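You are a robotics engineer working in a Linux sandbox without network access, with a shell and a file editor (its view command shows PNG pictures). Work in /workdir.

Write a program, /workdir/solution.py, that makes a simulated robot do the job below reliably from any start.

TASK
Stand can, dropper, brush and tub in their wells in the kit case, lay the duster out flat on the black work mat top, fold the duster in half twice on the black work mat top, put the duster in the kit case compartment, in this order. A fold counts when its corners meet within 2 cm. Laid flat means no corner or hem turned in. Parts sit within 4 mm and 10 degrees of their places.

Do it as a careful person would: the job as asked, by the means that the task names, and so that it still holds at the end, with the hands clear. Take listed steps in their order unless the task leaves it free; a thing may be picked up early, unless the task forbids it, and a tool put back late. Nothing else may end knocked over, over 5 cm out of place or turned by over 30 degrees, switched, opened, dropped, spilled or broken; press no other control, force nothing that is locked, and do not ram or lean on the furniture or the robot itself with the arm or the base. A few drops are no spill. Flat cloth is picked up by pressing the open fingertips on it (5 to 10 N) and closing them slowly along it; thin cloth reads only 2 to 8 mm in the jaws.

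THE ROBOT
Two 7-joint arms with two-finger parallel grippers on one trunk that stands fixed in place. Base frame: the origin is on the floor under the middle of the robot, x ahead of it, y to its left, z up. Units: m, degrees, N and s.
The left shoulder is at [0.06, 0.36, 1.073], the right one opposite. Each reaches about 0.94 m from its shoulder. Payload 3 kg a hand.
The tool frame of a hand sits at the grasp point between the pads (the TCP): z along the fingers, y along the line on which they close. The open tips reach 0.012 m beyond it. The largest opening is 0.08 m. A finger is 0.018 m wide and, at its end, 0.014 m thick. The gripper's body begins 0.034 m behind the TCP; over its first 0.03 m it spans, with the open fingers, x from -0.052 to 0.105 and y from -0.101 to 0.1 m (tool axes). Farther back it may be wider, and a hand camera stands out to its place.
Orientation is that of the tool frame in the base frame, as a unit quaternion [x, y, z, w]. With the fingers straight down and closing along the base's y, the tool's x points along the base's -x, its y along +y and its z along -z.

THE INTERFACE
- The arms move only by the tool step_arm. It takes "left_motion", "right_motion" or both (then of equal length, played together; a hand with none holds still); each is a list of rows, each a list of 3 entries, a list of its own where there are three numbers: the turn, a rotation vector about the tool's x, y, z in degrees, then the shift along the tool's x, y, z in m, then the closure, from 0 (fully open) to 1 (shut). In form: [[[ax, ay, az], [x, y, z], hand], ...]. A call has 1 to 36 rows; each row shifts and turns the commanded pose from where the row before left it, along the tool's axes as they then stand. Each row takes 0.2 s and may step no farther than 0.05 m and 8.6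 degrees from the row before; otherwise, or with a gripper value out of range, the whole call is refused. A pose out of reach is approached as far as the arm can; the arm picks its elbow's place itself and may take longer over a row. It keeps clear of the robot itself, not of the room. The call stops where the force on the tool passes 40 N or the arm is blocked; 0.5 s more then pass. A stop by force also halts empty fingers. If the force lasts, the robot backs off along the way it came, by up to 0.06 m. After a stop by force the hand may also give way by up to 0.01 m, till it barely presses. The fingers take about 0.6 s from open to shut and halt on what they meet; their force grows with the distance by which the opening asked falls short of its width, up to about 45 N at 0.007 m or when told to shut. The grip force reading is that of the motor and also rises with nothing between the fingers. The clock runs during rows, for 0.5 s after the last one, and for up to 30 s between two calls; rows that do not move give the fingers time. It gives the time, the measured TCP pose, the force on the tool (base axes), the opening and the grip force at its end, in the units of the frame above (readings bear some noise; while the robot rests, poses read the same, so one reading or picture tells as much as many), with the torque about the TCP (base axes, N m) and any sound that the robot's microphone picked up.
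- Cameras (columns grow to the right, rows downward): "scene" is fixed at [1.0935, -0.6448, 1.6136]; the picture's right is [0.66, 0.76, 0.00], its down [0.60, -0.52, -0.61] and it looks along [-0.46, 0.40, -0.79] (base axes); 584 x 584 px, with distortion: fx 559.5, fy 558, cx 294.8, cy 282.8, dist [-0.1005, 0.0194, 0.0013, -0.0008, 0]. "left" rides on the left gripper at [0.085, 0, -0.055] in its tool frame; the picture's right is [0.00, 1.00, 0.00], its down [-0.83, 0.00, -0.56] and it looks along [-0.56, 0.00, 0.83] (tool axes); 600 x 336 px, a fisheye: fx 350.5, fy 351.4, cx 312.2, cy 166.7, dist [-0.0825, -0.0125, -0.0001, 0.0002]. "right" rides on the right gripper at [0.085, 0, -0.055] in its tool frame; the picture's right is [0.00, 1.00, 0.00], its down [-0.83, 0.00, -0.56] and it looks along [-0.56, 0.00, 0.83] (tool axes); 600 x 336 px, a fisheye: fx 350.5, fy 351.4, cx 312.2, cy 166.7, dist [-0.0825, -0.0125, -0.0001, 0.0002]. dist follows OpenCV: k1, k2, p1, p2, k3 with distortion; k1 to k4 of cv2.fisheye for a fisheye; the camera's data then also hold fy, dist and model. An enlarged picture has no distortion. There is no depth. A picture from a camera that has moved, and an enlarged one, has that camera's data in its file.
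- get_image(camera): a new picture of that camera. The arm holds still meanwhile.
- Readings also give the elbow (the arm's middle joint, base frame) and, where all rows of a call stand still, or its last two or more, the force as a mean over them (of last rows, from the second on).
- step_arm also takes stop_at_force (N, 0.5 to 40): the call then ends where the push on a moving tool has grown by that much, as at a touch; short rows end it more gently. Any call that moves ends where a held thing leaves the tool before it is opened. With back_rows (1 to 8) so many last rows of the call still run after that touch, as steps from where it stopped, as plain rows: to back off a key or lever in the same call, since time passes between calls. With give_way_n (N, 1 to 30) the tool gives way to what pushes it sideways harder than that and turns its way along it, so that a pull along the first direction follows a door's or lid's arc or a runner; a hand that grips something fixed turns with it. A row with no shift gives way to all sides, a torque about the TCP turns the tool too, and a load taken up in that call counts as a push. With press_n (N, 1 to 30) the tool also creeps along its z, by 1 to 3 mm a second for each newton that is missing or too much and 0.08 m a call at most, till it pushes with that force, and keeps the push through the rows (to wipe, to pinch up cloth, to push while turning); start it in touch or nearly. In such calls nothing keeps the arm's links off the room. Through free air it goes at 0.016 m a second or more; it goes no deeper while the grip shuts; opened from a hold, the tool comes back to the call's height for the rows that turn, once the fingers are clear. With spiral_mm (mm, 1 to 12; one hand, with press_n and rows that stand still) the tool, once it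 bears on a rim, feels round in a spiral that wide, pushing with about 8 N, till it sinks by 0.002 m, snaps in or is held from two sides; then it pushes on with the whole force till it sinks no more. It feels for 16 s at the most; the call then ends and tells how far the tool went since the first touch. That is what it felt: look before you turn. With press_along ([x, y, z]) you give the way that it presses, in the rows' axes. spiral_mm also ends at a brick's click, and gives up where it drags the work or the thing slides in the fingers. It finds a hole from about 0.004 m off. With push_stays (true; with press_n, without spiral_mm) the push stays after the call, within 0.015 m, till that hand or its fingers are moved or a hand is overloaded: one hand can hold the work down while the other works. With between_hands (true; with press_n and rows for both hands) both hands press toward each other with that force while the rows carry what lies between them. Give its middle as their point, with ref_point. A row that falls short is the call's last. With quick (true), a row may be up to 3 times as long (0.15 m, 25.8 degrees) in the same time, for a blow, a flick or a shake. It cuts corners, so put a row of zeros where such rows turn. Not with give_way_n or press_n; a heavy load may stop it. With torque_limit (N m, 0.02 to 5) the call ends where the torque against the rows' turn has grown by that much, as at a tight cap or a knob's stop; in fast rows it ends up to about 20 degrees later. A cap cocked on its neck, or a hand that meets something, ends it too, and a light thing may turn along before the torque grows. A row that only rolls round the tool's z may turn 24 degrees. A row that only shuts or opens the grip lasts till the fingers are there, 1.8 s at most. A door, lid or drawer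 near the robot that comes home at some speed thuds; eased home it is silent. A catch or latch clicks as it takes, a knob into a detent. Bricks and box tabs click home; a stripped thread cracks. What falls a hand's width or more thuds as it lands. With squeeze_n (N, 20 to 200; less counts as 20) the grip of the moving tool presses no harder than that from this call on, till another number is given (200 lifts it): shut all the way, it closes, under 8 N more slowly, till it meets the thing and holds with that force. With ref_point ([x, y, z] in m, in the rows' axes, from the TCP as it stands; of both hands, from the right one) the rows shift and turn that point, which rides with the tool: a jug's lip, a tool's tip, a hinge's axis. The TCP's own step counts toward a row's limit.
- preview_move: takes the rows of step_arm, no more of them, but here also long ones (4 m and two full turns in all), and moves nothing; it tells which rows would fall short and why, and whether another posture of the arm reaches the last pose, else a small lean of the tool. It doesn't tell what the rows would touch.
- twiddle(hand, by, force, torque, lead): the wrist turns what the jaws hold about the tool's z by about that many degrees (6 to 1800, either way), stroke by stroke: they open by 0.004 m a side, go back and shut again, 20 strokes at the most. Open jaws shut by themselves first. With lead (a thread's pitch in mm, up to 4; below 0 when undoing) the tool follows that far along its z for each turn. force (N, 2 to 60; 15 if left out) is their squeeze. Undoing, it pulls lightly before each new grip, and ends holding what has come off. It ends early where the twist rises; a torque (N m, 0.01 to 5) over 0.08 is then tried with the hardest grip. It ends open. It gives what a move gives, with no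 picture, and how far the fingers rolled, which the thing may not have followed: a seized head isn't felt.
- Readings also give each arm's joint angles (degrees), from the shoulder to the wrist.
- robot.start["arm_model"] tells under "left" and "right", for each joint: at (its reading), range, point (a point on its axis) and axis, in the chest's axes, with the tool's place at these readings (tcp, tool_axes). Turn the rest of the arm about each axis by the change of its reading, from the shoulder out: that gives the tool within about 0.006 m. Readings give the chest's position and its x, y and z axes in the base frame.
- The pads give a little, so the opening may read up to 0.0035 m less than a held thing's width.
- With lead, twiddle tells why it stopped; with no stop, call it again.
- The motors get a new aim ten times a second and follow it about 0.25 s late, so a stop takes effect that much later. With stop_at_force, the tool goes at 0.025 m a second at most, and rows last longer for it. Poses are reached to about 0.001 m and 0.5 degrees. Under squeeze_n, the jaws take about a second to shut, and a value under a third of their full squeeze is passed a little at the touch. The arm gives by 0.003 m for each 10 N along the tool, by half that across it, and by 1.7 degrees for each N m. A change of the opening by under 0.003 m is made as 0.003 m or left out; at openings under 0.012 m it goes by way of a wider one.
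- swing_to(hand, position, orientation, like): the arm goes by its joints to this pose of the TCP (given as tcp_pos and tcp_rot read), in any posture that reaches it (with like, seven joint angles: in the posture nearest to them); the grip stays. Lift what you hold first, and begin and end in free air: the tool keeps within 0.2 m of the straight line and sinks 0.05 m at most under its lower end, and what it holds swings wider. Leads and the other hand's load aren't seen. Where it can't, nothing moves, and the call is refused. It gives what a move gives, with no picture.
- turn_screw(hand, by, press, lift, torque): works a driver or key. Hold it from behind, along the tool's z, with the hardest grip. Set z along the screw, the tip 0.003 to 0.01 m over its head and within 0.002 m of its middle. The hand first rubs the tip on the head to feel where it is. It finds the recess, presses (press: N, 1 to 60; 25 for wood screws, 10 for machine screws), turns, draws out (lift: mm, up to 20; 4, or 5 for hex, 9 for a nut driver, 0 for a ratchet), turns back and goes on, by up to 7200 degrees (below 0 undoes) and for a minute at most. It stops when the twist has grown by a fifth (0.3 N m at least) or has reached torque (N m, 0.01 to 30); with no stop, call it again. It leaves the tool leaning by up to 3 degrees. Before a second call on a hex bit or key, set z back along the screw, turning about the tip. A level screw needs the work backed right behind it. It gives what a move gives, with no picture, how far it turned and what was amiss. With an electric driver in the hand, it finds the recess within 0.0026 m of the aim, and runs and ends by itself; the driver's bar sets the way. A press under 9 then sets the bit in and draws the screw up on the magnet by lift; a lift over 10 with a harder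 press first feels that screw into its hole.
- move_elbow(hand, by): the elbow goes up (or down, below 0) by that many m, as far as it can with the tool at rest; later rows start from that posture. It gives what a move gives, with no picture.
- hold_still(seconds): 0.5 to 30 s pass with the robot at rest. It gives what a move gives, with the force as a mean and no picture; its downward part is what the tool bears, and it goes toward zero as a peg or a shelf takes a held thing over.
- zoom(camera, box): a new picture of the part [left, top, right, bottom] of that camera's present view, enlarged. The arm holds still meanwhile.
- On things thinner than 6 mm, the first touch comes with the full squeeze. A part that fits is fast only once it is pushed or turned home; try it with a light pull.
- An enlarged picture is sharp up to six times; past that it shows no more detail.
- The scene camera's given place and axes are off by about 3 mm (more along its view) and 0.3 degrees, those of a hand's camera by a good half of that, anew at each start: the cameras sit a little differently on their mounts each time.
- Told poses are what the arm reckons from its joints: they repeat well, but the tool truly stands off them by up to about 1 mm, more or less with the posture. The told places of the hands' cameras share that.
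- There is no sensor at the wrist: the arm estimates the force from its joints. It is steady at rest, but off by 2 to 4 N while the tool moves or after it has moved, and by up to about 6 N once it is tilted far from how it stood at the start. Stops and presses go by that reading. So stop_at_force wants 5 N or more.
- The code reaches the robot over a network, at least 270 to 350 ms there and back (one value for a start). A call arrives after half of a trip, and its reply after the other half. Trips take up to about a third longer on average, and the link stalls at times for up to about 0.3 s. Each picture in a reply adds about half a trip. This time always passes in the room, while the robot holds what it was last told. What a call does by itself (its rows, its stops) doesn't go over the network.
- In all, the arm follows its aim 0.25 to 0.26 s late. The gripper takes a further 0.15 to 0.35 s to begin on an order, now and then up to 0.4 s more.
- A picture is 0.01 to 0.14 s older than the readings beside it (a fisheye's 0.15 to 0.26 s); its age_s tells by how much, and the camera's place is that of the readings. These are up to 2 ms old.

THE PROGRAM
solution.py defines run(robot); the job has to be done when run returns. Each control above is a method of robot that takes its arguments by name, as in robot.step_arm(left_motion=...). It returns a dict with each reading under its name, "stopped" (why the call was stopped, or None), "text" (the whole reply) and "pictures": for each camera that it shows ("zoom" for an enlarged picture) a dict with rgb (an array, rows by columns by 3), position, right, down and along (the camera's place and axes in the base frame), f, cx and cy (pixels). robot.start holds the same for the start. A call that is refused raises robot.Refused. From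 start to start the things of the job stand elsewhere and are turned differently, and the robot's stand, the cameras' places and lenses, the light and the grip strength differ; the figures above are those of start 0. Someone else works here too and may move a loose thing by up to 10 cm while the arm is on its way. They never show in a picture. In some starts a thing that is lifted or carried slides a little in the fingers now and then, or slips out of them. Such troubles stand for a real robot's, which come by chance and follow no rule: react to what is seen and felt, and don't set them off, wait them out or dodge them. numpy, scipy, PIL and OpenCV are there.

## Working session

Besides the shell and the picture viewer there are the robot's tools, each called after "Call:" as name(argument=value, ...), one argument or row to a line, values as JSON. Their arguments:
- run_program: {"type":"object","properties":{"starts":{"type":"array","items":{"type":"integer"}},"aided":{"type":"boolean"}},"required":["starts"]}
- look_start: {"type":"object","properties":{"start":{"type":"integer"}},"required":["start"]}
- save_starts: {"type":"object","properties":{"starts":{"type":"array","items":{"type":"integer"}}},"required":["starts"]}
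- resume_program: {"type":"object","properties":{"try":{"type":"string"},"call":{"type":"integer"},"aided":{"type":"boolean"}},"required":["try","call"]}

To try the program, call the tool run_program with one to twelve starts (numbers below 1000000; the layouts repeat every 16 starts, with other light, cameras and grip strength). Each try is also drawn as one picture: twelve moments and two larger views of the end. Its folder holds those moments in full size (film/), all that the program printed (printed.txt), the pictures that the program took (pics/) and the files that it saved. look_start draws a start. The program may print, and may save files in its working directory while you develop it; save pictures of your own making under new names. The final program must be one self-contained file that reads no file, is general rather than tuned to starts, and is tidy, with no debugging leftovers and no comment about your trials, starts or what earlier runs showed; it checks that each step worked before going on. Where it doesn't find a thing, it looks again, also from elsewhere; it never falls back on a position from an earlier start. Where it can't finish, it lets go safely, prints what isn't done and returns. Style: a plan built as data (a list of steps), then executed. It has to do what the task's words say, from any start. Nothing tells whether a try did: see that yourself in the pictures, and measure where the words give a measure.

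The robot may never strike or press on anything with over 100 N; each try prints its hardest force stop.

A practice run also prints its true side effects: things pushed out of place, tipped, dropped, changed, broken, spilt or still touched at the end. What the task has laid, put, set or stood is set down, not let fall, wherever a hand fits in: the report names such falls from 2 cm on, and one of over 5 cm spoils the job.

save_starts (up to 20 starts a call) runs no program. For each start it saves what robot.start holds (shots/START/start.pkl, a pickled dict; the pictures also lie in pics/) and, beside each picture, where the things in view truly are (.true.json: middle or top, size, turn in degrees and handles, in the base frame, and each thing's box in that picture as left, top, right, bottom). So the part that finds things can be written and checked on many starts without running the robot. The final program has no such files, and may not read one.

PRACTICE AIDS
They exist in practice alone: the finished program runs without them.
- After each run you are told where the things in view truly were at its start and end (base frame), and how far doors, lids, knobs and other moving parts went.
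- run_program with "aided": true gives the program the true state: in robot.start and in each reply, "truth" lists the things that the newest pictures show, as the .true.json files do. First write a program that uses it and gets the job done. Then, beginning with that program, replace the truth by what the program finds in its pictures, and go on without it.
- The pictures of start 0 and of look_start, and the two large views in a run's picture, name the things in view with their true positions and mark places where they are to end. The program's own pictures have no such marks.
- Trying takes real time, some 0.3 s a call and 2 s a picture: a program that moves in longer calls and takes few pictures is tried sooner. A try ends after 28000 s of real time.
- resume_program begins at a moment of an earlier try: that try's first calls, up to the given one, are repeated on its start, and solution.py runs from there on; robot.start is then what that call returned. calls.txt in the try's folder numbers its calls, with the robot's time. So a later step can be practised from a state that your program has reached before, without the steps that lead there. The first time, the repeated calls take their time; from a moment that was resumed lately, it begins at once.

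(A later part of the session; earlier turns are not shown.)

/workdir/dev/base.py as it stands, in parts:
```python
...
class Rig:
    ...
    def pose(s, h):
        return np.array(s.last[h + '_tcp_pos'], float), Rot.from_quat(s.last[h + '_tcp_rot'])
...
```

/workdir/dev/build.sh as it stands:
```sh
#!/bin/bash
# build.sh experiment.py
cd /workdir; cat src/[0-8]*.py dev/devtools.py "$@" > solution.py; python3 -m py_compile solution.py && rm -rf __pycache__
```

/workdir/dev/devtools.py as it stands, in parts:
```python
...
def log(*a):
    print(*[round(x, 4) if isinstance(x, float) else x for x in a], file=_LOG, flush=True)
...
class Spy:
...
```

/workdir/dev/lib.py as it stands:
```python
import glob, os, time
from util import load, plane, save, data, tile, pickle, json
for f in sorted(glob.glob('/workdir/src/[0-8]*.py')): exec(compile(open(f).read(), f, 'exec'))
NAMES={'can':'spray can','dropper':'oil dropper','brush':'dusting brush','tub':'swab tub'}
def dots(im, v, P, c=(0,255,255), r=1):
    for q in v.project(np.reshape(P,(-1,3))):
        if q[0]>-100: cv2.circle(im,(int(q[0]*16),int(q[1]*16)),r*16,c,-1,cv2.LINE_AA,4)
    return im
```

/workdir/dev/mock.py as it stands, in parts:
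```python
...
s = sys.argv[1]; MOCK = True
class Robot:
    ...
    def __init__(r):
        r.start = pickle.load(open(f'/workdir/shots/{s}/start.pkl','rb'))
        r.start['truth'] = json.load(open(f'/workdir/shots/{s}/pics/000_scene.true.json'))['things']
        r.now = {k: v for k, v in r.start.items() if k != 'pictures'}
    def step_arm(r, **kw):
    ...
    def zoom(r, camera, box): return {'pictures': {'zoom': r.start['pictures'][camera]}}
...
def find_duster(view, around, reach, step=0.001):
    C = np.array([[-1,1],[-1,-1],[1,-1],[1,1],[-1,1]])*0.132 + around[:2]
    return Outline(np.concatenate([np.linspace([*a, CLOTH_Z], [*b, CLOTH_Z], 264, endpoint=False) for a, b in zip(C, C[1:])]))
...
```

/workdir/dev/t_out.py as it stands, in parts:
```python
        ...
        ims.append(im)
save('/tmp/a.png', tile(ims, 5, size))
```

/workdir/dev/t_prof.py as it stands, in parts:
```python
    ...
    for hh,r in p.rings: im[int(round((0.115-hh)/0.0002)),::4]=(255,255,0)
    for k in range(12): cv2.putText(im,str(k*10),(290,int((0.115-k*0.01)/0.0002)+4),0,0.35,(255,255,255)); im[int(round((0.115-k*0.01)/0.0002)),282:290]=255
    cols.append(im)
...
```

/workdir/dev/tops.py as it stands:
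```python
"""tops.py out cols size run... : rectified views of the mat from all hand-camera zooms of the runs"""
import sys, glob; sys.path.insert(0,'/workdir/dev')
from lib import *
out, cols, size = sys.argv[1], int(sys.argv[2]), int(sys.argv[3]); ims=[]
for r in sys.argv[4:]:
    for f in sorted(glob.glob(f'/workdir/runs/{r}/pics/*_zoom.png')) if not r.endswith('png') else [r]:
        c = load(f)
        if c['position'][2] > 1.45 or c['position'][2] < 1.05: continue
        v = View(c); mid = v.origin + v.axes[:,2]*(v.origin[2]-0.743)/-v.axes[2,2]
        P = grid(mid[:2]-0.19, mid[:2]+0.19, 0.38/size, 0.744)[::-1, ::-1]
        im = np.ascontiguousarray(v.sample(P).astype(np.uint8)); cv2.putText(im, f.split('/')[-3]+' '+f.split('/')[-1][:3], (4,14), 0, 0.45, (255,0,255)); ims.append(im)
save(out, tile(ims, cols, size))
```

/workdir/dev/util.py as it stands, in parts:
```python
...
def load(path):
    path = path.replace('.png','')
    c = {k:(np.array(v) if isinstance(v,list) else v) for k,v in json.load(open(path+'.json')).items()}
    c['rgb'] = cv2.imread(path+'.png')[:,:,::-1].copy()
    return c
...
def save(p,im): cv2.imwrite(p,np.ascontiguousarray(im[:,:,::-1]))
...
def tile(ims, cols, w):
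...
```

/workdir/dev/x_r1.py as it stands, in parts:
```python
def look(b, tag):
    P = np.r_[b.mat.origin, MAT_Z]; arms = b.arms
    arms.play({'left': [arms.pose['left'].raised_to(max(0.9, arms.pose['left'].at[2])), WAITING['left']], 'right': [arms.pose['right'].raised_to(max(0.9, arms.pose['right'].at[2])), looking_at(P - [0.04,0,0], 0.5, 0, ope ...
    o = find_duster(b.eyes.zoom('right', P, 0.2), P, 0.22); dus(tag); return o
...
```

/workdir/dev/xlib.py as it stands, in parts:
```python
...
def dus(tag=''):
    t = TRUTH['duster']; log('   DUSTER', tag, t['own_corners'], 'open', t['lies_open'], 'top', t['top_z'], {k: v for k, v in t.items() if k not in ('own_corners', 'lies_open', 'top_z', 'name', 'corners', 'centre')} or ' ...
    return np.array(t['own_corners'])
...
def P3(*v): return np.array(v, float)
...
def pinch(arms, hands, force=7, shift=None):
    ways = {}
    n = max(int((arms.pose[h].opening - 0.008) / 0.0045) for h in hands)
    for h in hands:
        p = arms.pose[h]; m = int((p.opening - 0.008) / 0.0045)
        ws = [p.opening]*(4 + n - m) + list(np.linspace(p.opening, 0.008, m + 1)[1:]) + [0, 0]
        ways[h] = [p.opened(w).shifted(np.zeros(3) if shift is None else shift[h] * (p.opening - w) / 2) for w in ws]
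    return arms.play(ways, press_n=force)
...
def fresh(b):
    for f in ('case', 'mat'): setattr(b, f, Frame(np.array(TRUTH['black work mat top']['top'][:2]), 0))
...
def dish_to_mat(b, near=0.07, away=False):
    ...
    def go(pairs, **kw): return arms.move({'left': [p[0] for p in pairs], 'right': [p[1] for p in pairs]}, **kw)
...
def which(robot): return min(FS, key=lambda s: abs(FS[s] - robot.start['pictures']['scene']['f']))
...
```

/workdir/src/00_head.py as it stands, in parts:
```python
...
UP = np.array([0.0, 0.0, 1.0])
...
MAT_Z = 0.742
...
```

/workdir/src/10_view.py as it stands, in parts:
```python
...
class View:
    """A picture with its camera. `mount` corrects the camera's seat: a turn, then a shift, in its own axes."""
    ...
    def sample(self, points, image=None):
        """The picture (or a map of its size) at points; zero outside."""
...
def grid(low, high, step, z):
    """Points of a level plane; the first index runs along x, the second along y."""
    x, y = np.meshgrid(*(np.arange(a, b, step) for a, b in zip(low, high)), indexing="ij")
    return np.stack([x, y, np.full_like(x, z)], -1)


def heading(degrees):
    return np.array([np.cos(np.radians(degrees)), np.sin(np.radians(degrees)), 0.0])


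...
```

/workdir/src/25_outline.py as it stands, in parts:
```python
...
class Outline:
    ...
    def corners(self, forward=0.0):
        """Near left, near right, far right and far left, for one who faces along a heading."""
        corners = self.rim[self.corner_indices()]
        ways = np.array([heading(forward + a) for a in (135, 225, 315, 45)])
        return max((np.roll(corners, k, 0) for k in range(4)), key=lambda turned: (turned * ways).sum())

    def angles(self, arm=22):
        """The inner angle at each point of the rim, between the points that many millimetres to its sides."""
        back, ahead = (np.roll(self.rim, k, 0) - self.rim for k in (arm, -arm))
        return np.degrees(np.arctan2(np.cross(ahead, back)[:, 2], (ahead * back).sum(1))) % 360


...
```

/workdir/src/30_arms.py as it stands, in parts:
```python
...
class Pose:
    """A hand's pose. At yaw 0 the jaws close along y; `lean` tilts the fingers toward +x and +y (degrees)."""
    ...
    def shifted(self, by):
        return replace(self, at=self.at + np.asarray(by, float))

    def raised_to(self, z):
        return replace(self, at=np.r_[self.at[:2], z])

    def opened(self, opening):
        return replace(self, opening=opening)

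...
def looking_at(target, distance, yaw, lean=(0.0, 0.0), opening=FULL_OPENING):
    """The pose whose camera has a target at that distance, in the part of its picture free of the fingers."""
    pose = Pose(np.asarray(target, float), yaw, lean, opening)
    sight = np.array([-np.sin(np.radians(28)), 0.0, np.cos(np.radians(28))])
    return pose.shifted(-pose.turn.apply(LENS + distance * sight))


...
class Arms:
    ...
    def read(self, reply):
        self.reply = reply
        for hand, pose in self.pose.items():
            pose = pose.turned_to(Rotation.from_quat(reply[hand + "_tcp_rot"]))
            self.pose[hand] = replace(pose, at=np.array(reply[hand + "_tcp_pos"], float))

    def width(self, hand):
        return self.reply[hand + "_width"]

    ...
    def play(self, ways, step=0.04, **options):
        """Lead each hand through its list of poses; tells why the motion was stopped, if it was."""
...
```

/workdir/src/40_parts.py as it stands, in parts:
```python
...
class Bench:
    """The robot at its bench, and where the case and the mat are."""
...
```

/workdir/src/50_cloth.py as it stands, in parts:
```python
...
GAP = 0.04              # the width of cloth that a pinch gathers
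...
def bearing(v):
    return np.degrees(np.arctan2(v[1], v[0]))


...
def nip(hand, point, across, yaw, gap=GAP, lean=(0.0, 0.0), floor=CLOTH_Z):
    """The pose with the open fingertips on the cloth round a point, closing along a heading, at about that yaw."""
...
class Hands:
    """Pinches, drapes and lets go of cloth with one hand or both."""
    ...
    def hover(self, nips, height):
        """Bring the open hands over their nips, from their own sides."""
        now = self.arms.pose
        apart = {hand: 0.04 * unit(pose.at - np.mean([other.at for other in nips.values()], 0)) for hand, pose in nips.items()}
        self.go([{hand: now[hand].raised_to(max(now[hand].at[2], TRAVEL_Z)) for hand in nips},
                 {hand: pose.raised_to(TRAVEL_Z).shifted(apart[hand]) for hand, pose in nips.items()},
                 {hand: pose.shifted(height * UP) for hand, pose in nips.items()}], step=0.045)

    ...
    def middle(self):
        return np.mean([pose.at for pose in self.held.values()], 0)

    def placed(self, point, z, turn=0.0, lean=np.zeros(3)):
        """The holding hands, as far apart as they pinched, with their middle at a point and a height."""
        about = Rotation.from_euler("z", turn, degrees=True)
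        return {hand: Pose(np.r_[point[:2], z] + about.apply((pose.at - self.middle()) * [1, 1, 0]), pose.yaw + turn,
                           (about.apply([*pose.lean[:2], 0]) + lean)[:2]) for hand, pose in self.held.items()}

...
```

```bash
cd /workdir; cat > dev/x_r2.py <<'EOF'
def look(b, tag):
    P = np.r_[b.mat.origin, MAT_Z]; arms = b.arms
    arms.play({'left': [arms.pose['left'].raised_to(max(0.9, arms.pose['left'].at[2])), Pose(P3(0.58,0.10,0.93), -135, opening=GAP)], 'right': [arms.pose['right'].raised_to(max(0.9, arms.pose['right'].at[2])), looking_at(P - [0.07,0.05,0], 0.42, 90, opening=GAP)]}, step=0.048)
    o = find_duster(b.eyes.zoom('right', P, 0.2), P, 0.22); dus(tag); return o
def wg(b): return ' '.join(f"{b.arms.width(h)*1e3:.1f}@{b.arms.reply[h+'_gripper_force']:.0f}" for h in ('left','right'))
def run(robot):
    b = Bench(Spy(robot)); H = Hands(b.arms); A = b.arms; H.check_hold = lambda: None
    try:
        fresh(b); dish_to_mat(b, away=True); k0 = [4,8].index(which(robot))
        o = look(b, 'away')
        for k in range(10):
            gap, lap = [(0.04,0.01),(0.05,0.014),(0.04,0.02)][k % 3]
            C = o.corners(); a = bearing(C[0]-C[1]); inward = {'left': heading(a-135), 'right': heading(a-45)}
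            N = {h: nip(h, c + inward[h]*(lap+gap/2), bearing(inward[h]), y, gap) for h, c, y in (('left', C[0], -135), ('right', C[1], 135))}
            H.hover(N, 0.06); H.pinch(N, inward); s = [wg(b)]
            mode = (k + k0) % 2
            if mode: A.play({h: [A.pose[h].opened(w) for w in (0.005,0.005,0,0,0,0)] for h in N})
            else: A.play({h: [A.pose[h].opened(w) for w in (0,0,0,0)] for h in N}, squeeze_n=60); s.append(wg(b)); A.play({h: [A.pose[h].opened(w) for w in (0,0)] for h in N}, squeeze_n=200)
            s.append(wg(b))
            m = H.middle(); H.go([H.placed(m, 0.85), H.placed(m, 0.768)]); s.append(wg(b))
            A.play({h: [A.pose[h].raised_to(0.757)] for h in N}, step=0.005)
            A.play({h: [A.pose[h].opened(w).shifted(-inward[h]*w/2) for w in [0]*3 + list(np.arange(0.008, gap+0.0121, 0.005))] for h in N}, press_n=[3,6][k//5])
            A.play({h: [A.pose[h].shifted(UP*z) for z in (0.02, 0.1)] for h in N})
            o = look(b, 'rel'); Q = o.corners(); ci = [np.argmin(np.linalg.norm(o.rim-c,axis=1)) for c in Q]
            print(gap, lap, mode, '|'.join(s), round(np.linalg.norm(Q[0]-Q[1])*1000), o.angles()[ci].round()[:2])
    except Exception as e:
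        log(traceback.format_exc()); print('FAIL', repr(e))
EOF
bash dev/build.sh dev/xlib.py dev/x_r2.py; python3 dev/mock.py 4 2>&1 | tail -2
```

```text
0.04 0.02 0 3.0@0 3.0@0|3.0@0 3.0@0|3.0@0 3.0@0|3.0@0 3.0@0 264 [90. 90.]
0.04 0.01 1 3.0@0 3.0@0|3.0@0 3.0@0|3.0@0 3.0@0 264 [90. 90.]
```

Call:
run_program(
  starts=[4,8],
  aided=true,
)

```text
start 4: the program ran to its end; ended at 71 s after 29 calls; force stops 0; side effects: ck duster is still touched; picture: runs/026_start4/film.png
truly, at the start (base frame, m): spray can middle [0.896, -0.428, 0.794], turned 105.0 degrees; oil dropper middle [0.709, -0.367, 0.777], turned 77.0 degrees; dusting brush middle [0.78, -0.343, 0.785], turned 126.0 degrees; swab tub middle [0.847, -0.353, 0.779], turned 93.0 degrees; duster middle [0.672, 0.145, 0.756], its own corners [[0.592, 0.24, 0.746], [0.564, 0.058, 0.745], [0.774, 0.051, 0.745], [0.784, 0.231, 0.745]], 54% lying open; black work mat top top [0.73, -0.145, 0.742], turned -90.0 degrees; kit case compartment top [0.675, -0.517, 0.744], turned -90.0 degrees; kit case middle [0.71, -0.517, 0.757], turned -90.0 degrees; rag dish middle [0.674, 0.145, 0.751], turned -92.0 degrees; new battery middle [0.62, 0.288, 0.771], turned -82.0 degrees; thick lens middle [0.718, 0.36, 0.85], turned -90.0 degrees; reflector cup middle [0.718, 0.36, 0.833], turned -90.0 degrees; lantern head middle [0.718, 0.36, 0.825], turned -90.0 degrees; light puck middle [0.718, 0.36, 0.826], turned -90.0 degrees
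truly, at the end (base frame, m): spray can middle [0.896, -0.428, 0.794], turned 105.0 degrees; oil dropper middle [0.709, -0.367, 0.777], turned 77.0 degrees; dusting brush middle [0.78, -0.343, 0.785], turned 126.0 degrees; swab tub middle [0.847, -0.353, 0.779], turned 93.0 degrees; duster middle [0.734, -0.154, 0.747], its own corners [[0.785, -0.03, 0.753], [0.749, -0.29, 0.744], [0.671, -0.247, 0.744], [0.676, -0.05, 0.743]], 57% lying open; black work mat top top [0.73, -0.145, 0.742], turned -90.0 degrees; rag dish middle [0.674, 0.145, 0.751], turned -92.0 degrees; kit case middle [0.71, -0.517, 0.757], turned -90.0 degrees; new battery middle [0.62, 0.288, 0.771], turned -82.0 degrees; scrap tray middle [0.862, 0.26, 0.755], turned -90.0 degrees; lantern body middle [0.718, 0.36, 0.769], turned -90.0 degrees; light puck middle [0.718, 0.36, 0.826], turned -90.0 degrees; lantern head middle [0.718, 0.36, 0.825], turned -90.0 degrees; reflector cup middle [0.718, 0.36, 0.833], turned -90.0 degrees; thick lens middle [0.718, 0.36, 0.85], turned -90.0 degrees
0.04 0.01 0 2.6@17 1.9@12|2.6@16 1.9@12|2.6@17 1.9@12|2.6@17 1.9@12 260 [86. 98.]
FAIL Trouble('stopped in row 2 (left hand): the arm was blocked (arm near the other arm); the commanded pose is now the measured one')

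start 8: the program ran to its end; ended at 70 s after 29 calls; force stops 0; side effects: ck duster is still touched; picture: runs/026_start8/film.png
truly, at the start (base frame, m): spray can middle [0.843, -0.365, 0.794], turned -91.0 degrees; oil dropper middle [0.934, -0.328, 0.777], turned 92.0 degrees; dusting brush middle [0.694, -0.348, 0.785], turned 26.0 degrees; swab tub middle [0.785, -0.347, 0.779], turned -89.0 degrees; duster middle [0.676, 0.14, 0.756], its own corners [[0.595, 0.234, 0.746], [0.568, 0.053, 0.745], [0.778, 0.045, 0.745], [0.787, 0.226, 0.745]], 54% lying open; black work mat top top [0.73, -0.145, 0.742], turned -90.0 degrees; kit case compartment top [0.675, -0.517, 0.744], turned -90.0 degrees; rag dish middle [0.678, 0.139, 0.751], turned -92.0 degrees; new battery middle [0.62, 0.288, 0.771], turned -82.0 degrees; thick lens middle [0.718, 0.36, 0.85], turned -90.0 degrees; lantern head middle [0.718, 0.36, 0.825], turned -90.0 degrees; lantern body middle [0.718, 0.36, 0.769], turned -90.0 degrees
truly, at the end (base frame, m): spray can middle [0.843, -0.365, 0.794], turned -91.0 degrees; oil dropper middle [0.934, -0.328, 0.777], turned 92.0 degrees; dusting brush middle [0.694, -0.348, 0.785], turned 26.0 degrees; swab tub middle [0.785, -0.347, 0.779], turned -89.0 degrees; duster middle [0.708, -0.158, 0.762], its own corners [[0.752, -0.03, 0.751], [0.722, -0.296, 0.744], [0.629, -0.243, 0.791], [0.681, -0.061, 0.79]], 55% lying open; black work mat top top [0.73, -0.145, 0.742], turned -90.0 degrees; kit case compartment top [0.675, -0.517, 0.744], turned -90.0 degrees; rag dish middle [0.678, 0.139, 0.751], turned -92.0 degrees; kit case middle [0.71, -0.517, 0.757], turned -90.0 degrees; new battery middle [0.62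, 0.288, 0.771], turned -82.0 degrees; scrap tray middle [0.862, 0.26, 0.755], turned -90.0 degrees; lantern head middle [0.718, 0.36, 0.825], turned -90.0 degrees; reflector cup middle [0.718, 0.36, 0.833], turned -90.0 degrees; thick lens middle [0.718, 0.36, 0.85], turned -90.0 degrees; lantern body middle [0.718, 0.36, 0.769], turned -90.0 degrees
0.04 0.01 1 2.5@31 0.0@16|2.2@44 0.0@34|2.2@44 0.0@34 265 [ 82. 102.]
FAIL Trouble('stopped in row 8 (left hand): the arm was blocked (arm near the other arm); the commanded pose is now the measured one')
```

```bash
cd /workdir; python3 - <<'EOF'
s=open('dev/x_r2.py').read()
s=s.replace("Pose(P3(0.58,0.10,0.93), -135, opening=GAP)","WAITING['left']").replace("looking_at(P - [0.07,0.05,0], 0.42, 90, opening=GAP)","looking_at(P - [0.04,0,0], 0.5, 0, opening=GAP)")
s=s.replace("""            if mode: A.play({h: [A.pose[h].opened(w) for w in (0.005,0.005,0,0,0,0)] for h in N})
            else: A.play({h: [A.pose[h].opened(w) for w in (0,0,0,0)] for h in N}, squeeze_n=60); s.append(wg(b)); A.play({h: [A.pose[h].opened(w) for w in (0,0)] for h in N}, squeeze_n=200)
""","""            A.play({h: [A.pose[h].opened(w) for w in (0.005,0.005,0,0,0,0)] for h in N})
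""")
s=s.replace("H.go([H.placed(m, 0.85), H.placed(m, 0.768)]); s.append(wg(b))","H.go([H.placed(m+[0.01,0,0], 0.79), H.placed(m+[0.05,0,0], 0.84), H.placed(m+[0.01,0,0], 0.79), H.placed(m, 0.768)]); s.append(wg(b))")
s=s.replace("[(0.04,0.01),(0.05,0.014),(0.04,0.02)][k % 3]","[(0.04,0.018),(0.05,0.018),(0.05,0.010),(0.04,0.026)][(k+k0) % 4]").replace("range(10)","range(12)").replace("[3,6][k//5]","[3,6][k//6]").replace("print(gap, lap, mode,","print(gap, lap,")
s=s.replace("H.hover(N, 0.06); H.pinch(N, inward); s = [wg(b)]","""H.hover(N, 0.06); H.pinch(N, inward); s = [wg(b)]""")
s=s.replace("H.check_hold = lambda: None","H.check_hold = lambda: None; A.move = A.play")
open('dev/x_r2.py','w').write(s)
EOF
bash dev/build.sh dev/xlib.py dev/x_r2.py; python3 dev/mock.py 4 2>&1 | tail -1
```

```text
0.04 0.026 3.0@0 3.0@0|3.0@0 3.0@0|3.0@0 3.0@0 264 [90. 90.]
```

Call:
run_program(
  starts=[4,8],
  aided=true,
)

```text
start 4: the program ran to its end; ended at 390 s after 133 calls; force stops 1, the hardest at 40 N; side effects: none; picture: runs/027_start4/film.png
truly, at the start (base frame, m): spray can middle [0.896, -0.428, 0.794], turned 105.0 degrees; oil dropper middle [0.709, -0.367, 0.777], turned 77.0 degrees; dusting brush middle [0.78, -0.343, 0.785], turned 126.0 degrees; swab tub middle [0.847, -0.353, 0.779], turned 93.0 degrees; duster middle [0.672, 0.145, 0.756], its own corners [[0.592, 0.24, 0.746], [0.564, 0.058, 0.745], [0.774, 0.051, 0.745], [0.784, 0.231, 0.745]], 54% lying open; black work mat top top [0.73, -0.145, 0.742], turned -90.0 degrees; kit case compartment top [0.675, -0.517, 0.744], turned -90.0 degrees; kit case middle [0.71, -0.517, 0.757], turned -90.0 degrees; rag dish middle [0.674, 0.145, 0.751], turned -92.0 degrees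; new battery middle [0.62, 0.288, 0.771], turned -82.0 degrees; thick lens middle [0.718, 0.36, 0.85], turned -90.0 degrees; reflector cup middle [0.718, 0.36, 0.833], turned -90.0 degrees; lantern head middle [0.718, 0.36, 0.825], turned -90.0 degrees; light puck middle [0.718, 0.36, 0.826], turned -90.0 degrees
truly, at the end (base frame, m): spray can middle [0.896, -0.428, 0.794], turned 105.0 degrees; oil dropper middle [0.709, -0.367, 0.777], turned 77.0 degrees; dusting brush middle [0.78, -0.343, 0.785], turned 126.0 degrees; swab tub middle [0.847, -0.353, 0.779], turned 93.0 degrees; duster middle [0.715, -0.146, 0.744], its own corners [[0.81, -0.04, 0.757], [0.725, -0.29, 0.745], [0.554, -0.224, 0.75], [0.653, 0.016, 0.751]], 85% lying open; black work mat top top [0.73, -0.145, 0.742], turned -90.0 degrees; kit case compartment top [0.675, -0.517, 0.744], turned -90.0 degrees; new battery middle [0.62, 0.288, 0.771], turned -82.0 degrees; thick lens middle [0.718, 0.36, 0.85], turned -90.0 degrees; rag dish middle [0.674, 0.145, 0.751], turned -92.0 degrees; reflector cup middle [0.718, 0.36, 0.833], turned -90.0 degrees; lantern head middle [0.718, 0.36, 0.825], turned -90.0 degrees; light puck middle [0.718, 0.36, 0.826], turned -90.0 degrees; lantern body middle [0.718, 0.36, 0.769], turned -90.0 degrees; scrap tray middle [0.862, 0.26, 0.755], turned -90.0 degrees
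0.04 0.018 2.2@24 1.9@9|2.2@23 1.9@24|2.2@24 1.7@24 262 [ 91. 116.]
0.05 0.018 2.9@18 2.9@16|2.9@24 2.4@24|2.9@24 2.4@24 262 [ 89. 116.]
0.05 0.01 2.6@18 2.4@10|2.4@24 1.9@24|2.4@24 1.9@24 259 [ 88. 123.]
0.04 0.026 2.6@16 1.9@24|2.4@24 1.9@24|2.4@24 1.9@24 258 [ 95. 103.]
0.04 0.018 2.9@20 3.8@5|2.9@24 2.4@24|2.9@24 2.4@24 261 [ 92. 105.]
0.05 0.018 2.9@15 2.6@24|2.9@24 2.6@24|2.9@24 2.6@24 251 [99. 98.]
0.05 0.01 3.1@21 2.4@17|3.8@4 2.9@4|3.8@4 2.9@4 253 [114.  98.]
0.04 0.026 2.2@14 0.0@6|2.2@23 0.0@19|2.2@24 0.0@19 181 [96. 96.]
0.04 0.018 0.0@19 0.0@19|0.0@19 0.0@18|0.0@19 0.0@19 224 [95. 96.]
0.05 0.018 2.4@12 2.4@18|2.4@24 3.1@3|2.4@24 2.4@24 240 [ 95. 101.]
0.05 0.01 2.4@24 2.4@17|2.6@9 2.2@24|2.6@9 2.2@24 255 [102.  87.]
0.04 0.026 2.2@11 7.9@3|4.6@0 5.0@0|1.9@24 2.2@24 261 [101. 102.]

start 8: the program ran to its end; ended at 375 s after 133 calls; force stops 0; side effects: none; picture: runs/027_start8/film.png
truly, at the start (base frame, m): spray can middle [0.843, -0.365, 0.794], turned -91.0 degrees; oil dropper middle [0.934, -0.328, 0.777], turned 92.0 degrees; dusting brush middle [0.694, -0.348, 0.785], turned 26.0 degrees; swab tub middle [0.785, -0.347, 0.779], turned -89.0 degrees; duster middle [0.676, 0.14, 0.756], its own corners [[0.595, 0.234, 0.746], [0.568, 0.053, 0.745], [0.778, 0.045, 0.745], [0.787, 0.226, 0.745]], 54% lying open; black work mat top top [0.73, -0.145, 0.742], turned -90.0 degrees; kit case compartment top [0.675, -0.517, 0.744], turned -90.0 degrees; rag dish middle [0.678, 0.139, 0.751], turned -92.0 degrees; new battery middle [0.62, 0.288, 0.771], turned -82.0 degrees; thick lens middle [0.718, 0.36, 0.85], turned -90.0 degrees; lantern head middle [0.718, 0.36, 0.825], turned -90.0 degrees; lantern body middle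 [0.718, 0.36, 0.769], turned -90.0 degrees
truly, at the end (base frame, m): spray can middle [0.843, -0.365, 0.794], turned -91.0 degrees; oil dropper middle [0.934, -0.328, 0.777], turned 92.0 degrees; dusting brush middle [0.718, -0.367, 0.754], turned 52.0 degrees; swab tub middle [0.785, -0.347, 0.779], turned -89.0 degrees; duster middle [0.755, -0.158, 0.746], its own corners [[0.835, -0.045, 0.75], [0.744, -0.297, 0.745], [0.628, -0.237, 0.746], [0.7, -0.005, 0.75]], 65% lying open; black work mat top top [0.73, -0.145, 0.742], turned -90.0 degrees; kit case compartment top [0.675, -0.517, 0.744], turned -90.0 degrees; new battery middle [0.62, 0.288, 0.771], turned -82.0 degrees; thick lens middle [0.718, 0.36, 0.85], turned -90.0 degrees; rag dish middle [0.678, 0.139, 0.751], turned -92.0 degrees; reflector cup middle [0.718, 0.36, 0.833], turned -90.0 degrees; lantern head middle [0.718, 0.36, 0.825], turned -90.0 degrees; lantern body middle [0.718, 0.36, 0.769], turned -90.0 degrees; scrap tray middle [0.862, 0.26, 0.755], turned -90.0 degrees
0.05 0.018 2.2@38 2.2@28|2.2@44 2.0@44|2.2@44 2.0@44 266 [94. 99.]
0.05 0.01 2.5@40 1.8@34|2.2@44 0.0@31|2.2@45 0.0@32 263 [84. 98.]
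0.04 0.026 2.2@37 2.0@32|2.0@44 2.0@44|2.0@44 2.0@44 255 [ 87. 115.]
0.04 0.018 2.2@36 2.0@43|2.2@44 2.2@7|2.2@44 2.2@8 242 [ 88. 105.]
0.05 0.018 16.5@0 15.5@0|2.2@44 6.0@27|2.2@44 2.7@14 254 [88. 89.]
0.05 0.01 2.5@31 2.0@28|2.2@44 2.0@44|2.2@44 2.0@44 242 [83. 95.]
0.04 0.026 2.0@44 2.0@44|2.0@44 2.0@44|2.0@44 2.0@44 254 [89. 97.]
0.04 0.018 2.5@23 2.2@36|2.2@44 3.2@6|2.2@44 2.0@44 260 [95. 92.]
0.05 0.018 2.2@38 2.2@30|2.2@44 2.2@44|2.2@44 2.2@44 260 [ 94. 102.]
0.05 0.01 2.5@34 3.0@18|2.2@44 2.7@31|2.2@43 2.7@31 263 [ 87. 106.]
0.04 0.026 2.5@19 0.0@4|2.2@43 0.0@34|2.2@44 0.0@34 220 [ 91. 103.]
0.04 0.018 2.2@37 2.5@34|2.0@44 2.5@44|2.0@44 2.5@44 245 [87. 89.]
```

```bash
cd /workdir; python3 dev/tops.py /tmp/t.png 7 220 027_start4 027_start8; grep -n "STOP" runs/027_start4/log.txt | cut -c1-260; grep -n "DUSTER" runs/027_start8/log.txt | cut -c1-150 | tail -13
```

```text
55:#48 t=137.8 real=230 l9,r9 STOP row 5 (left hand): the arm was blocked (arm near the other arm); the commanded pose is now the measured one  | l [0.6985, -0.0589, 0.8058] F[0.1, 1.0, 1.1] w0.0024 g24.0 | r [0.6899, -0.2243, 0.8063] F[0.0, -1.1, 0.7] w0.0019
57:#49 t=140.5 real=238 l10,r10 STOP row 10 (left hand): the arm was blocked (arm near the other arm); the commanded pose is now the measured one  | l [0.6982, -0.0587, 0.7646] F[-0.6, -0.7, -0.1] w0.0024 g23.9 | r [0.6896, -0.2251, 0.7658] F[0.1, -0.7, -0.8] 
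75:#58 t=166.7 real=296 l9,r9 STOP row 1 (left hand): the arm was blocked (arm near the other arm); the commanded pose is now the measured one  | l [0.7047, -0.0668, 0.756] F[0.0, -0.3, 0.6] w0.0029 g24.3 | r [0.6709, -0.241, 0.7576] F[-0.3, 0.1, 1.9] w0.0024 
91:#66 t=191.0 real=342 l15,r15,press_n=7,press_along=[0.004469318448941457, -0.00017605193532088084, 0.9999899970491296] STOP row 15 (left hand): the arm was blocked (forearm on the other arm); the commanded pose is now the measured one  | l [0.7076, -0.0634,
97:#69 t=197.8 real=368 l3,r3 STOP row 3 (left hand): the arm was blocked (arm near the other arm); the commanded pose is now the measured one  | l [0.7073, -0.0632, 0.7611] F[-0.9, -0.3, 0.2] w0.0029 g23.9 | r [0.6688, -0.2429, 0.7601] F[-0.2, 0.1, 0.2] w0.00
111:#76 t=219.4 real=416 l15,r15,press_n=7,press_along=[-0.0006359961840274948, 0.002755983464119147, 0.999996000024] STOP row 15 (right hand): the arm was blocked (forearm on the other arm); the commanded pose is now the measured one  | l [0.7136, -0.0765, 0.
131:#86 t=251.9 real=505 l13,r13,press_n=7,press_along=[-0.0017205144337382181, 0.0010203050711703385, 0.9999979994018215] STOP row 12 (right hand): the arm was blocked (forearm on the other arm); the commanded pose is now the measured one  | l [0.707, -0.0688
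137:#89 t=258.4 real=529 l3,r3 STOP row 1 (left hand): the arm was blocked (arm near the other arm); the commanded pose is now the measured one  | l [0.7071, -0.068, 0.7672] F[0.2, 0.4, 0.3] w0.0022 g24.4 | r [0.6586, -0.2477, 0.7678] F[-0.2, 0.2, 0.0] w0.0 g1
149:#95 t=277.7 real=563 l3,r3 STOP row 2 (right hand): the force on the tool passed its limit at 40 N (the readings are from after the stop) (hand on the other arm); the commanded pose is now the measured one  | l [0.6919, -0.0395, 0.8169] F[0.7, 0.9, 0.5] w0
213:#127 t=376.3 real=838 l6,r6 STOP row 2 (right hand): the held thing left the tool; the commanded pose is now the measured one  | l [0.6836, -0.0496, 0.7555] F[0.3, 1.4, 1.5] w0.0046 g0.1 | r [0.6201, -0.2018, 0.7564] F[1.4, 0.4, 0.3] w0.005 g0.0
17:   DUSTER away [[0.793, -0.022, 0.75], [0.81, -0.29, 0.745], [0.632, -0.277, 0.743], [0.648, -0.012, 0.743]] open 0.82 top 0.759 
30:   DUSTER rel [[0.789, -0.019, 0.751], [0.806, -0.285, 0.744], [0.628, -0.274, 0.749], [0.642, -0.007, 0.745]] open 0.82 top 0.76 
41:   DUSTER rel [[0.796, -0.053, 0.75], [0.768, -0.319, 0.744], [0.594, -0.275, 0.749], [0.656, -0.021, 0.748]] open 0.8 top 0.76 
58:   DUSTER rel [[0.794, -0.057, 0.751], [0.761, -0.323, 0.744], [0.596, -0.262, 0.752], [0.678, -0.021, 0.749]] open 0.74 top 0.76 
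78:   DUSTER rel [[0.797, -0.05, 0.75], [0.756, -0.314, 0.744], [0.612, -0.243, 0.752], [0.702, -0.021, 0.749]] open 0.64 top 0.76 
98:   DUSTER rel [[0.798, -0.052, 0.75], [0.755, -0.318, 0.744], [0.604, -0.253, 0.748], [0.7, -0.017, 0.747]] open 0.67 top 0.766 
118:   DUSTER rel [[0.821, -0.044, 0.75], [0.75, -0.302, 0.744], [0.632, -0.251, 0.744], [0.688, -0.015, 0.748]] open 0.66 top 0.765 
138:   DUSTER rel [[0.826, -0.047, 0.75], [0.747, -0.303, 0.744], [0.64, -0.269, 0.75], [0.681, -0.018, 0.75]] open 0.66 top 0.765 
158:   DUSTER rel [[0.83, -0.044, 0.75], [0.753, -0.301, 0.744], [0.647, -0.269, 0.743], [0.675, -0.01, 0.75]] open 0.68 top 0.768 
178:   DUSTER rel [[0.827, -0.039, 0.75], [0.767, -0.3, 0.744], [0.638, -0.267, 0.746], [0.672, -0.008, 0.749]] open 0.73 top 0.776 
198:   DUSTER rel [[0.821, -0.041, 0.75], [0.775, -0.305, 0.744], [0.628, -0.274, 0.749], [0.664, -0.014, 0.75]] open 0.76 top 0.772 
218:   DUSTER rel [[0.826, -0.05, 0.75], [0.747, -0.306, 0.744], [0.602, -0.219, 0.746], [0.669, -0.014, 0.75]] open 0.72 top 0.762 
238:   DUSTER rel [[0.835, -0.045, 0.75], [0.744, -0.297, 0.745], [0.628, -0.237, 0.746], [0.7, -0.005, 0.75]] open 0.65 top 0.766 
```

View /tmp/t.png

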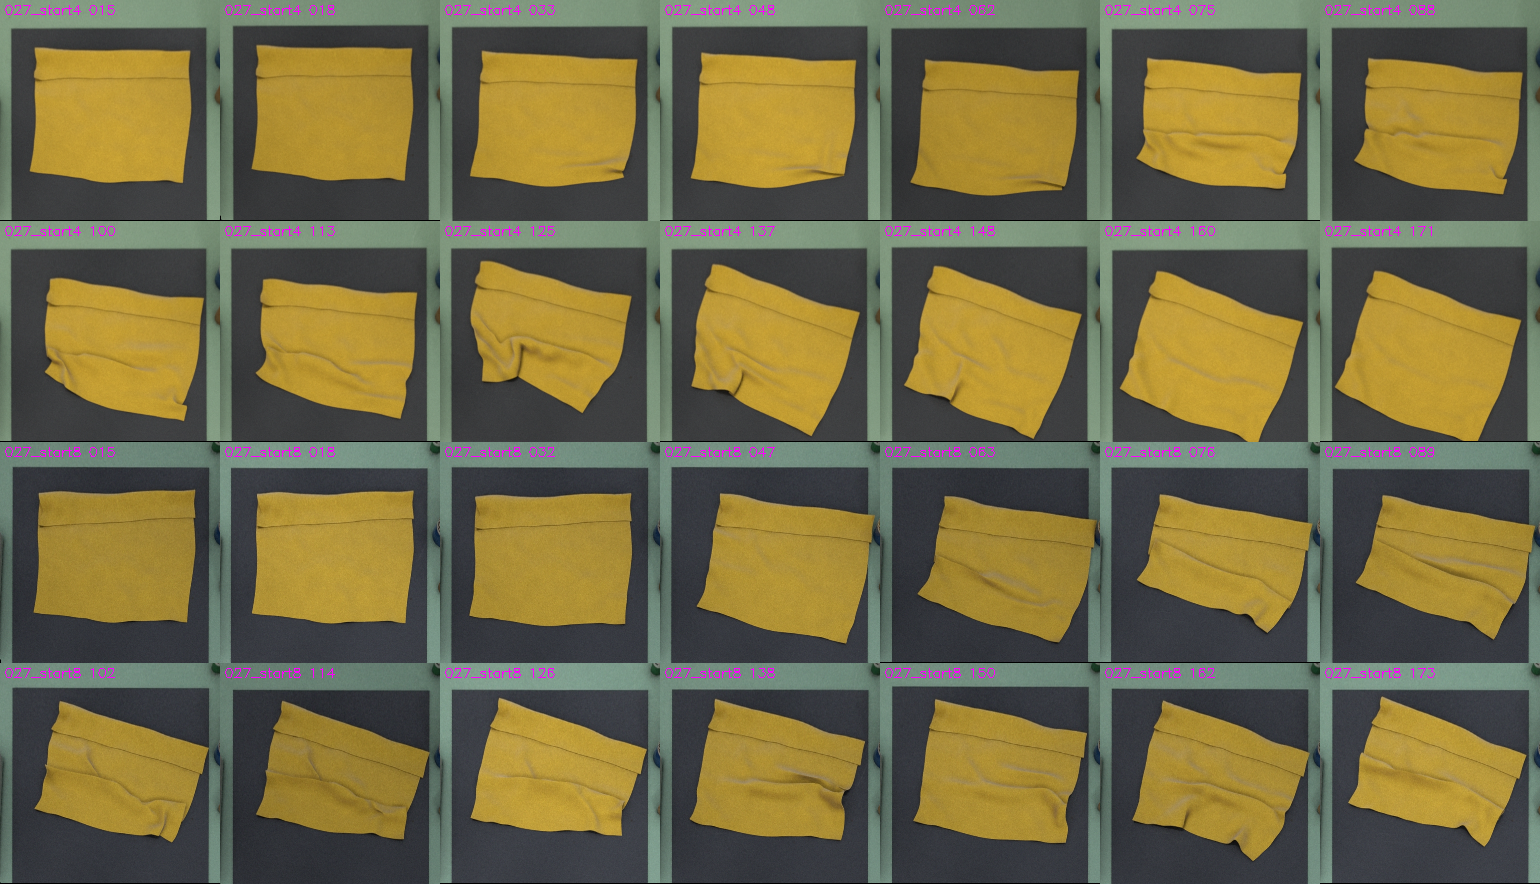

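```bash
cd /workdir; cat > dev/t_dish.py <<'EOF'
from lib import *
np.set_printoptions(precision=3, suppress=True, linewidth=200)
ims=[]
for r in ('020_start4','020_start8','024_start9','020_start17'):
    f=sorted(glob.glob(f'/workdir/runs/{r}/pics/*_left.png'))[-1]; v=View(load(f))
    L=[l for l in open(f'/workdir/runs/{r}/log.txt') if 'DUSTER dish' in l][0]; C=np.array(eval(L[L.index('[['):L.index(']]')+2]))
    m=C.mean(0); P=grid(m[:2]-0.15,m[:2]+0.15,0.3/400,0.746)[::-1,::-1]; im=np.ascontiguousarray(v.sample(P).astype(np.uint8))
    px = lambda c: (int((m[1]+0.15-c[1])/0.3*400),int((m[0]+0.15-c[0])/0.3*400))
    for c in C: cv2.circle(im,px(c),3,(255,0,255),1)
    o = find_duster(v, m, 0.2); Q = o.corners()
    for c in Q: cv2.circle(im,px(c),5,(0,255,255),1)
    for p in o.rim[::3]: cv2.circle(im, px(p), 0, (255,0,0))
    print((C-Q)[:, :2].ravel(), o.share, cv2.minAreaRect(o.rim[:,:2].astype(np.float32)))
    ims.append(im)
save('/tmp/a.png',tile(ims,4,400))
for s in range(16):
    S = pickle.load(open(f'/workdir/shots/{s}/start.pkl','rb')); T = {t['name']: t for t in json.load(open(f'/workdir/shots/{s}/pics/000_scene.true.json'))['things']}
    o = find_duster(View(S['pictures']['scene']), np.array([0.8,-0.2,0]), 0.7, 0.003)
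    print(s, o and (o.middle - T['duster']['centre'])[:2], o and round(o.share,2), T['rag dish']['centre'], T['rag dish']['yaw'], T['black work mat top']['top'], T.get('new battery',{}).get('centre'))
EOF
cd dev; python3 t_dish.py
```

```text
[ 0.003  0.003 -0.001 -0.001  0.     0.002  0.     0.003] 0.5311078190987393 ((0.6743870973587036, 0.14092913269996643), (0.18701742589473724, 0.22447766363620758), 87.45134735107422)
[ 0.002  0.002 -0.003 -0.006  0.004 -0.005  0.003  0.003] 0.4973626195959144 ((0.6778799295425415, 0.1390872746706009), (0.18113593757152557, 0.2182128131389618), 87.65365600585938)
[ 0.004  0.003 -0.002 -0.003  0.002 -0.     0.001  0.004] 0.5192690169942106 ((0.6749393343925476, 0.09903448820114136), (0.18550890684127808, 0.22256886959075928), 86.42303466796875)
[ 0.002  0.003 -0.002 -0.002 -0.     0.001 -0.002  0.004] 0.528108114835427 ((0.7415000200271606, 0.12628155946731567), (0.22299998998641968, 0.18593686819076538), 0.0)
0 [-0.01   0.014] 0.52 [0.68, 0.079, 0.751] -91.0 [0.73, -0.195, 0.742] [0.62, 0.238, 0.771]
1 [-0.006 -0.012] 0.52 [0.74, 0.13, 0.751] -90.0 [0.78, -0.145, 0.742] [0.67, 0.288, 0.771]
2 [-0.008 -0.003] 0.48 [0.685, 0.125, 0.751] -92.0 [0.73, -0.145, 0.742] [0.62, 0.288, 0.771]
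3 [-0.004 -0.012] 0.53 [0.679, 0.133, 0.751] -89.0 [0.73, -0.145, 0.742] [0.62, 0.288, 0.771]
4 [ 0.003 -0.007] 0.52 [0.674, 0.145, 0.751] -92.0 [0.73, -0.145, 0.742] [0.62, 0.288, 0.771]
5 [-0.004 -0.006] 0.5 [0.67, 0.14, 0.751] -89.0 [0.73, -0.145, 0.742] [0.62, 0.288, 0.771]
6 [-0.012  0.041] 0.48 [0.679, 0.137, 0.751] -83.0 [0.73, -0.145, 0.742] [0.62, 0.288, 0.771]
7 [-0.005  0.004] 0.53 [0.672, 0.126, 0.751] -92.0 [0.73, -0.145, 0.742] [0.62, 0.288, 0.771]
8 [-0.004  0.014] 0.49 [0.678, 0.139, 0.751] -92.0 [0.73, -0.145, 0.742] [0.62, 0.288, 0.771]
9 [-0.004  0.028] 0.48 [0.676, 0.102, 0.751] -93.0 [0.73, -0.195, 0.742] [0.62, 0.238, 0.771]
10 [0.002 0.032] 0.5 [0.676, 0.13, 0.751] -93.0 [0.73, -0.145, 0.742] [0.62, 0.288, 0.771]
11 [-0.001 -0.005] 0.52 [0.679, 0.127, 0.751] -90.0 [0.73, -0.145, 0.742] [0.62, 0.288, 0.771]
12 [ 0.003 -0.007] 0.51 [0.68, 0.144, 0.751] -90.0 [0.73, -0.145, 0.742] [0.62, 0.288, 0.771]
13 [ 0.004 -0.007] 0.53 [0.67, 0.151, 0.751] -91.0 [0.73, -0.145, 0.742] [0.62, 0.288, 0.771]
14 [-0.006  0.013] 0.49 [0.669, 0.153, 0.751] -91.0 [0.73, -0.145, 0.742] [0.62, 0.288, 0.771]
15 [ 0.002 -0.008] 0.52 [0.679, 0.148, 0.751] -92.0 [0.73, -0.145, 0.742] [0.62, 0.288, 0.771]
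```

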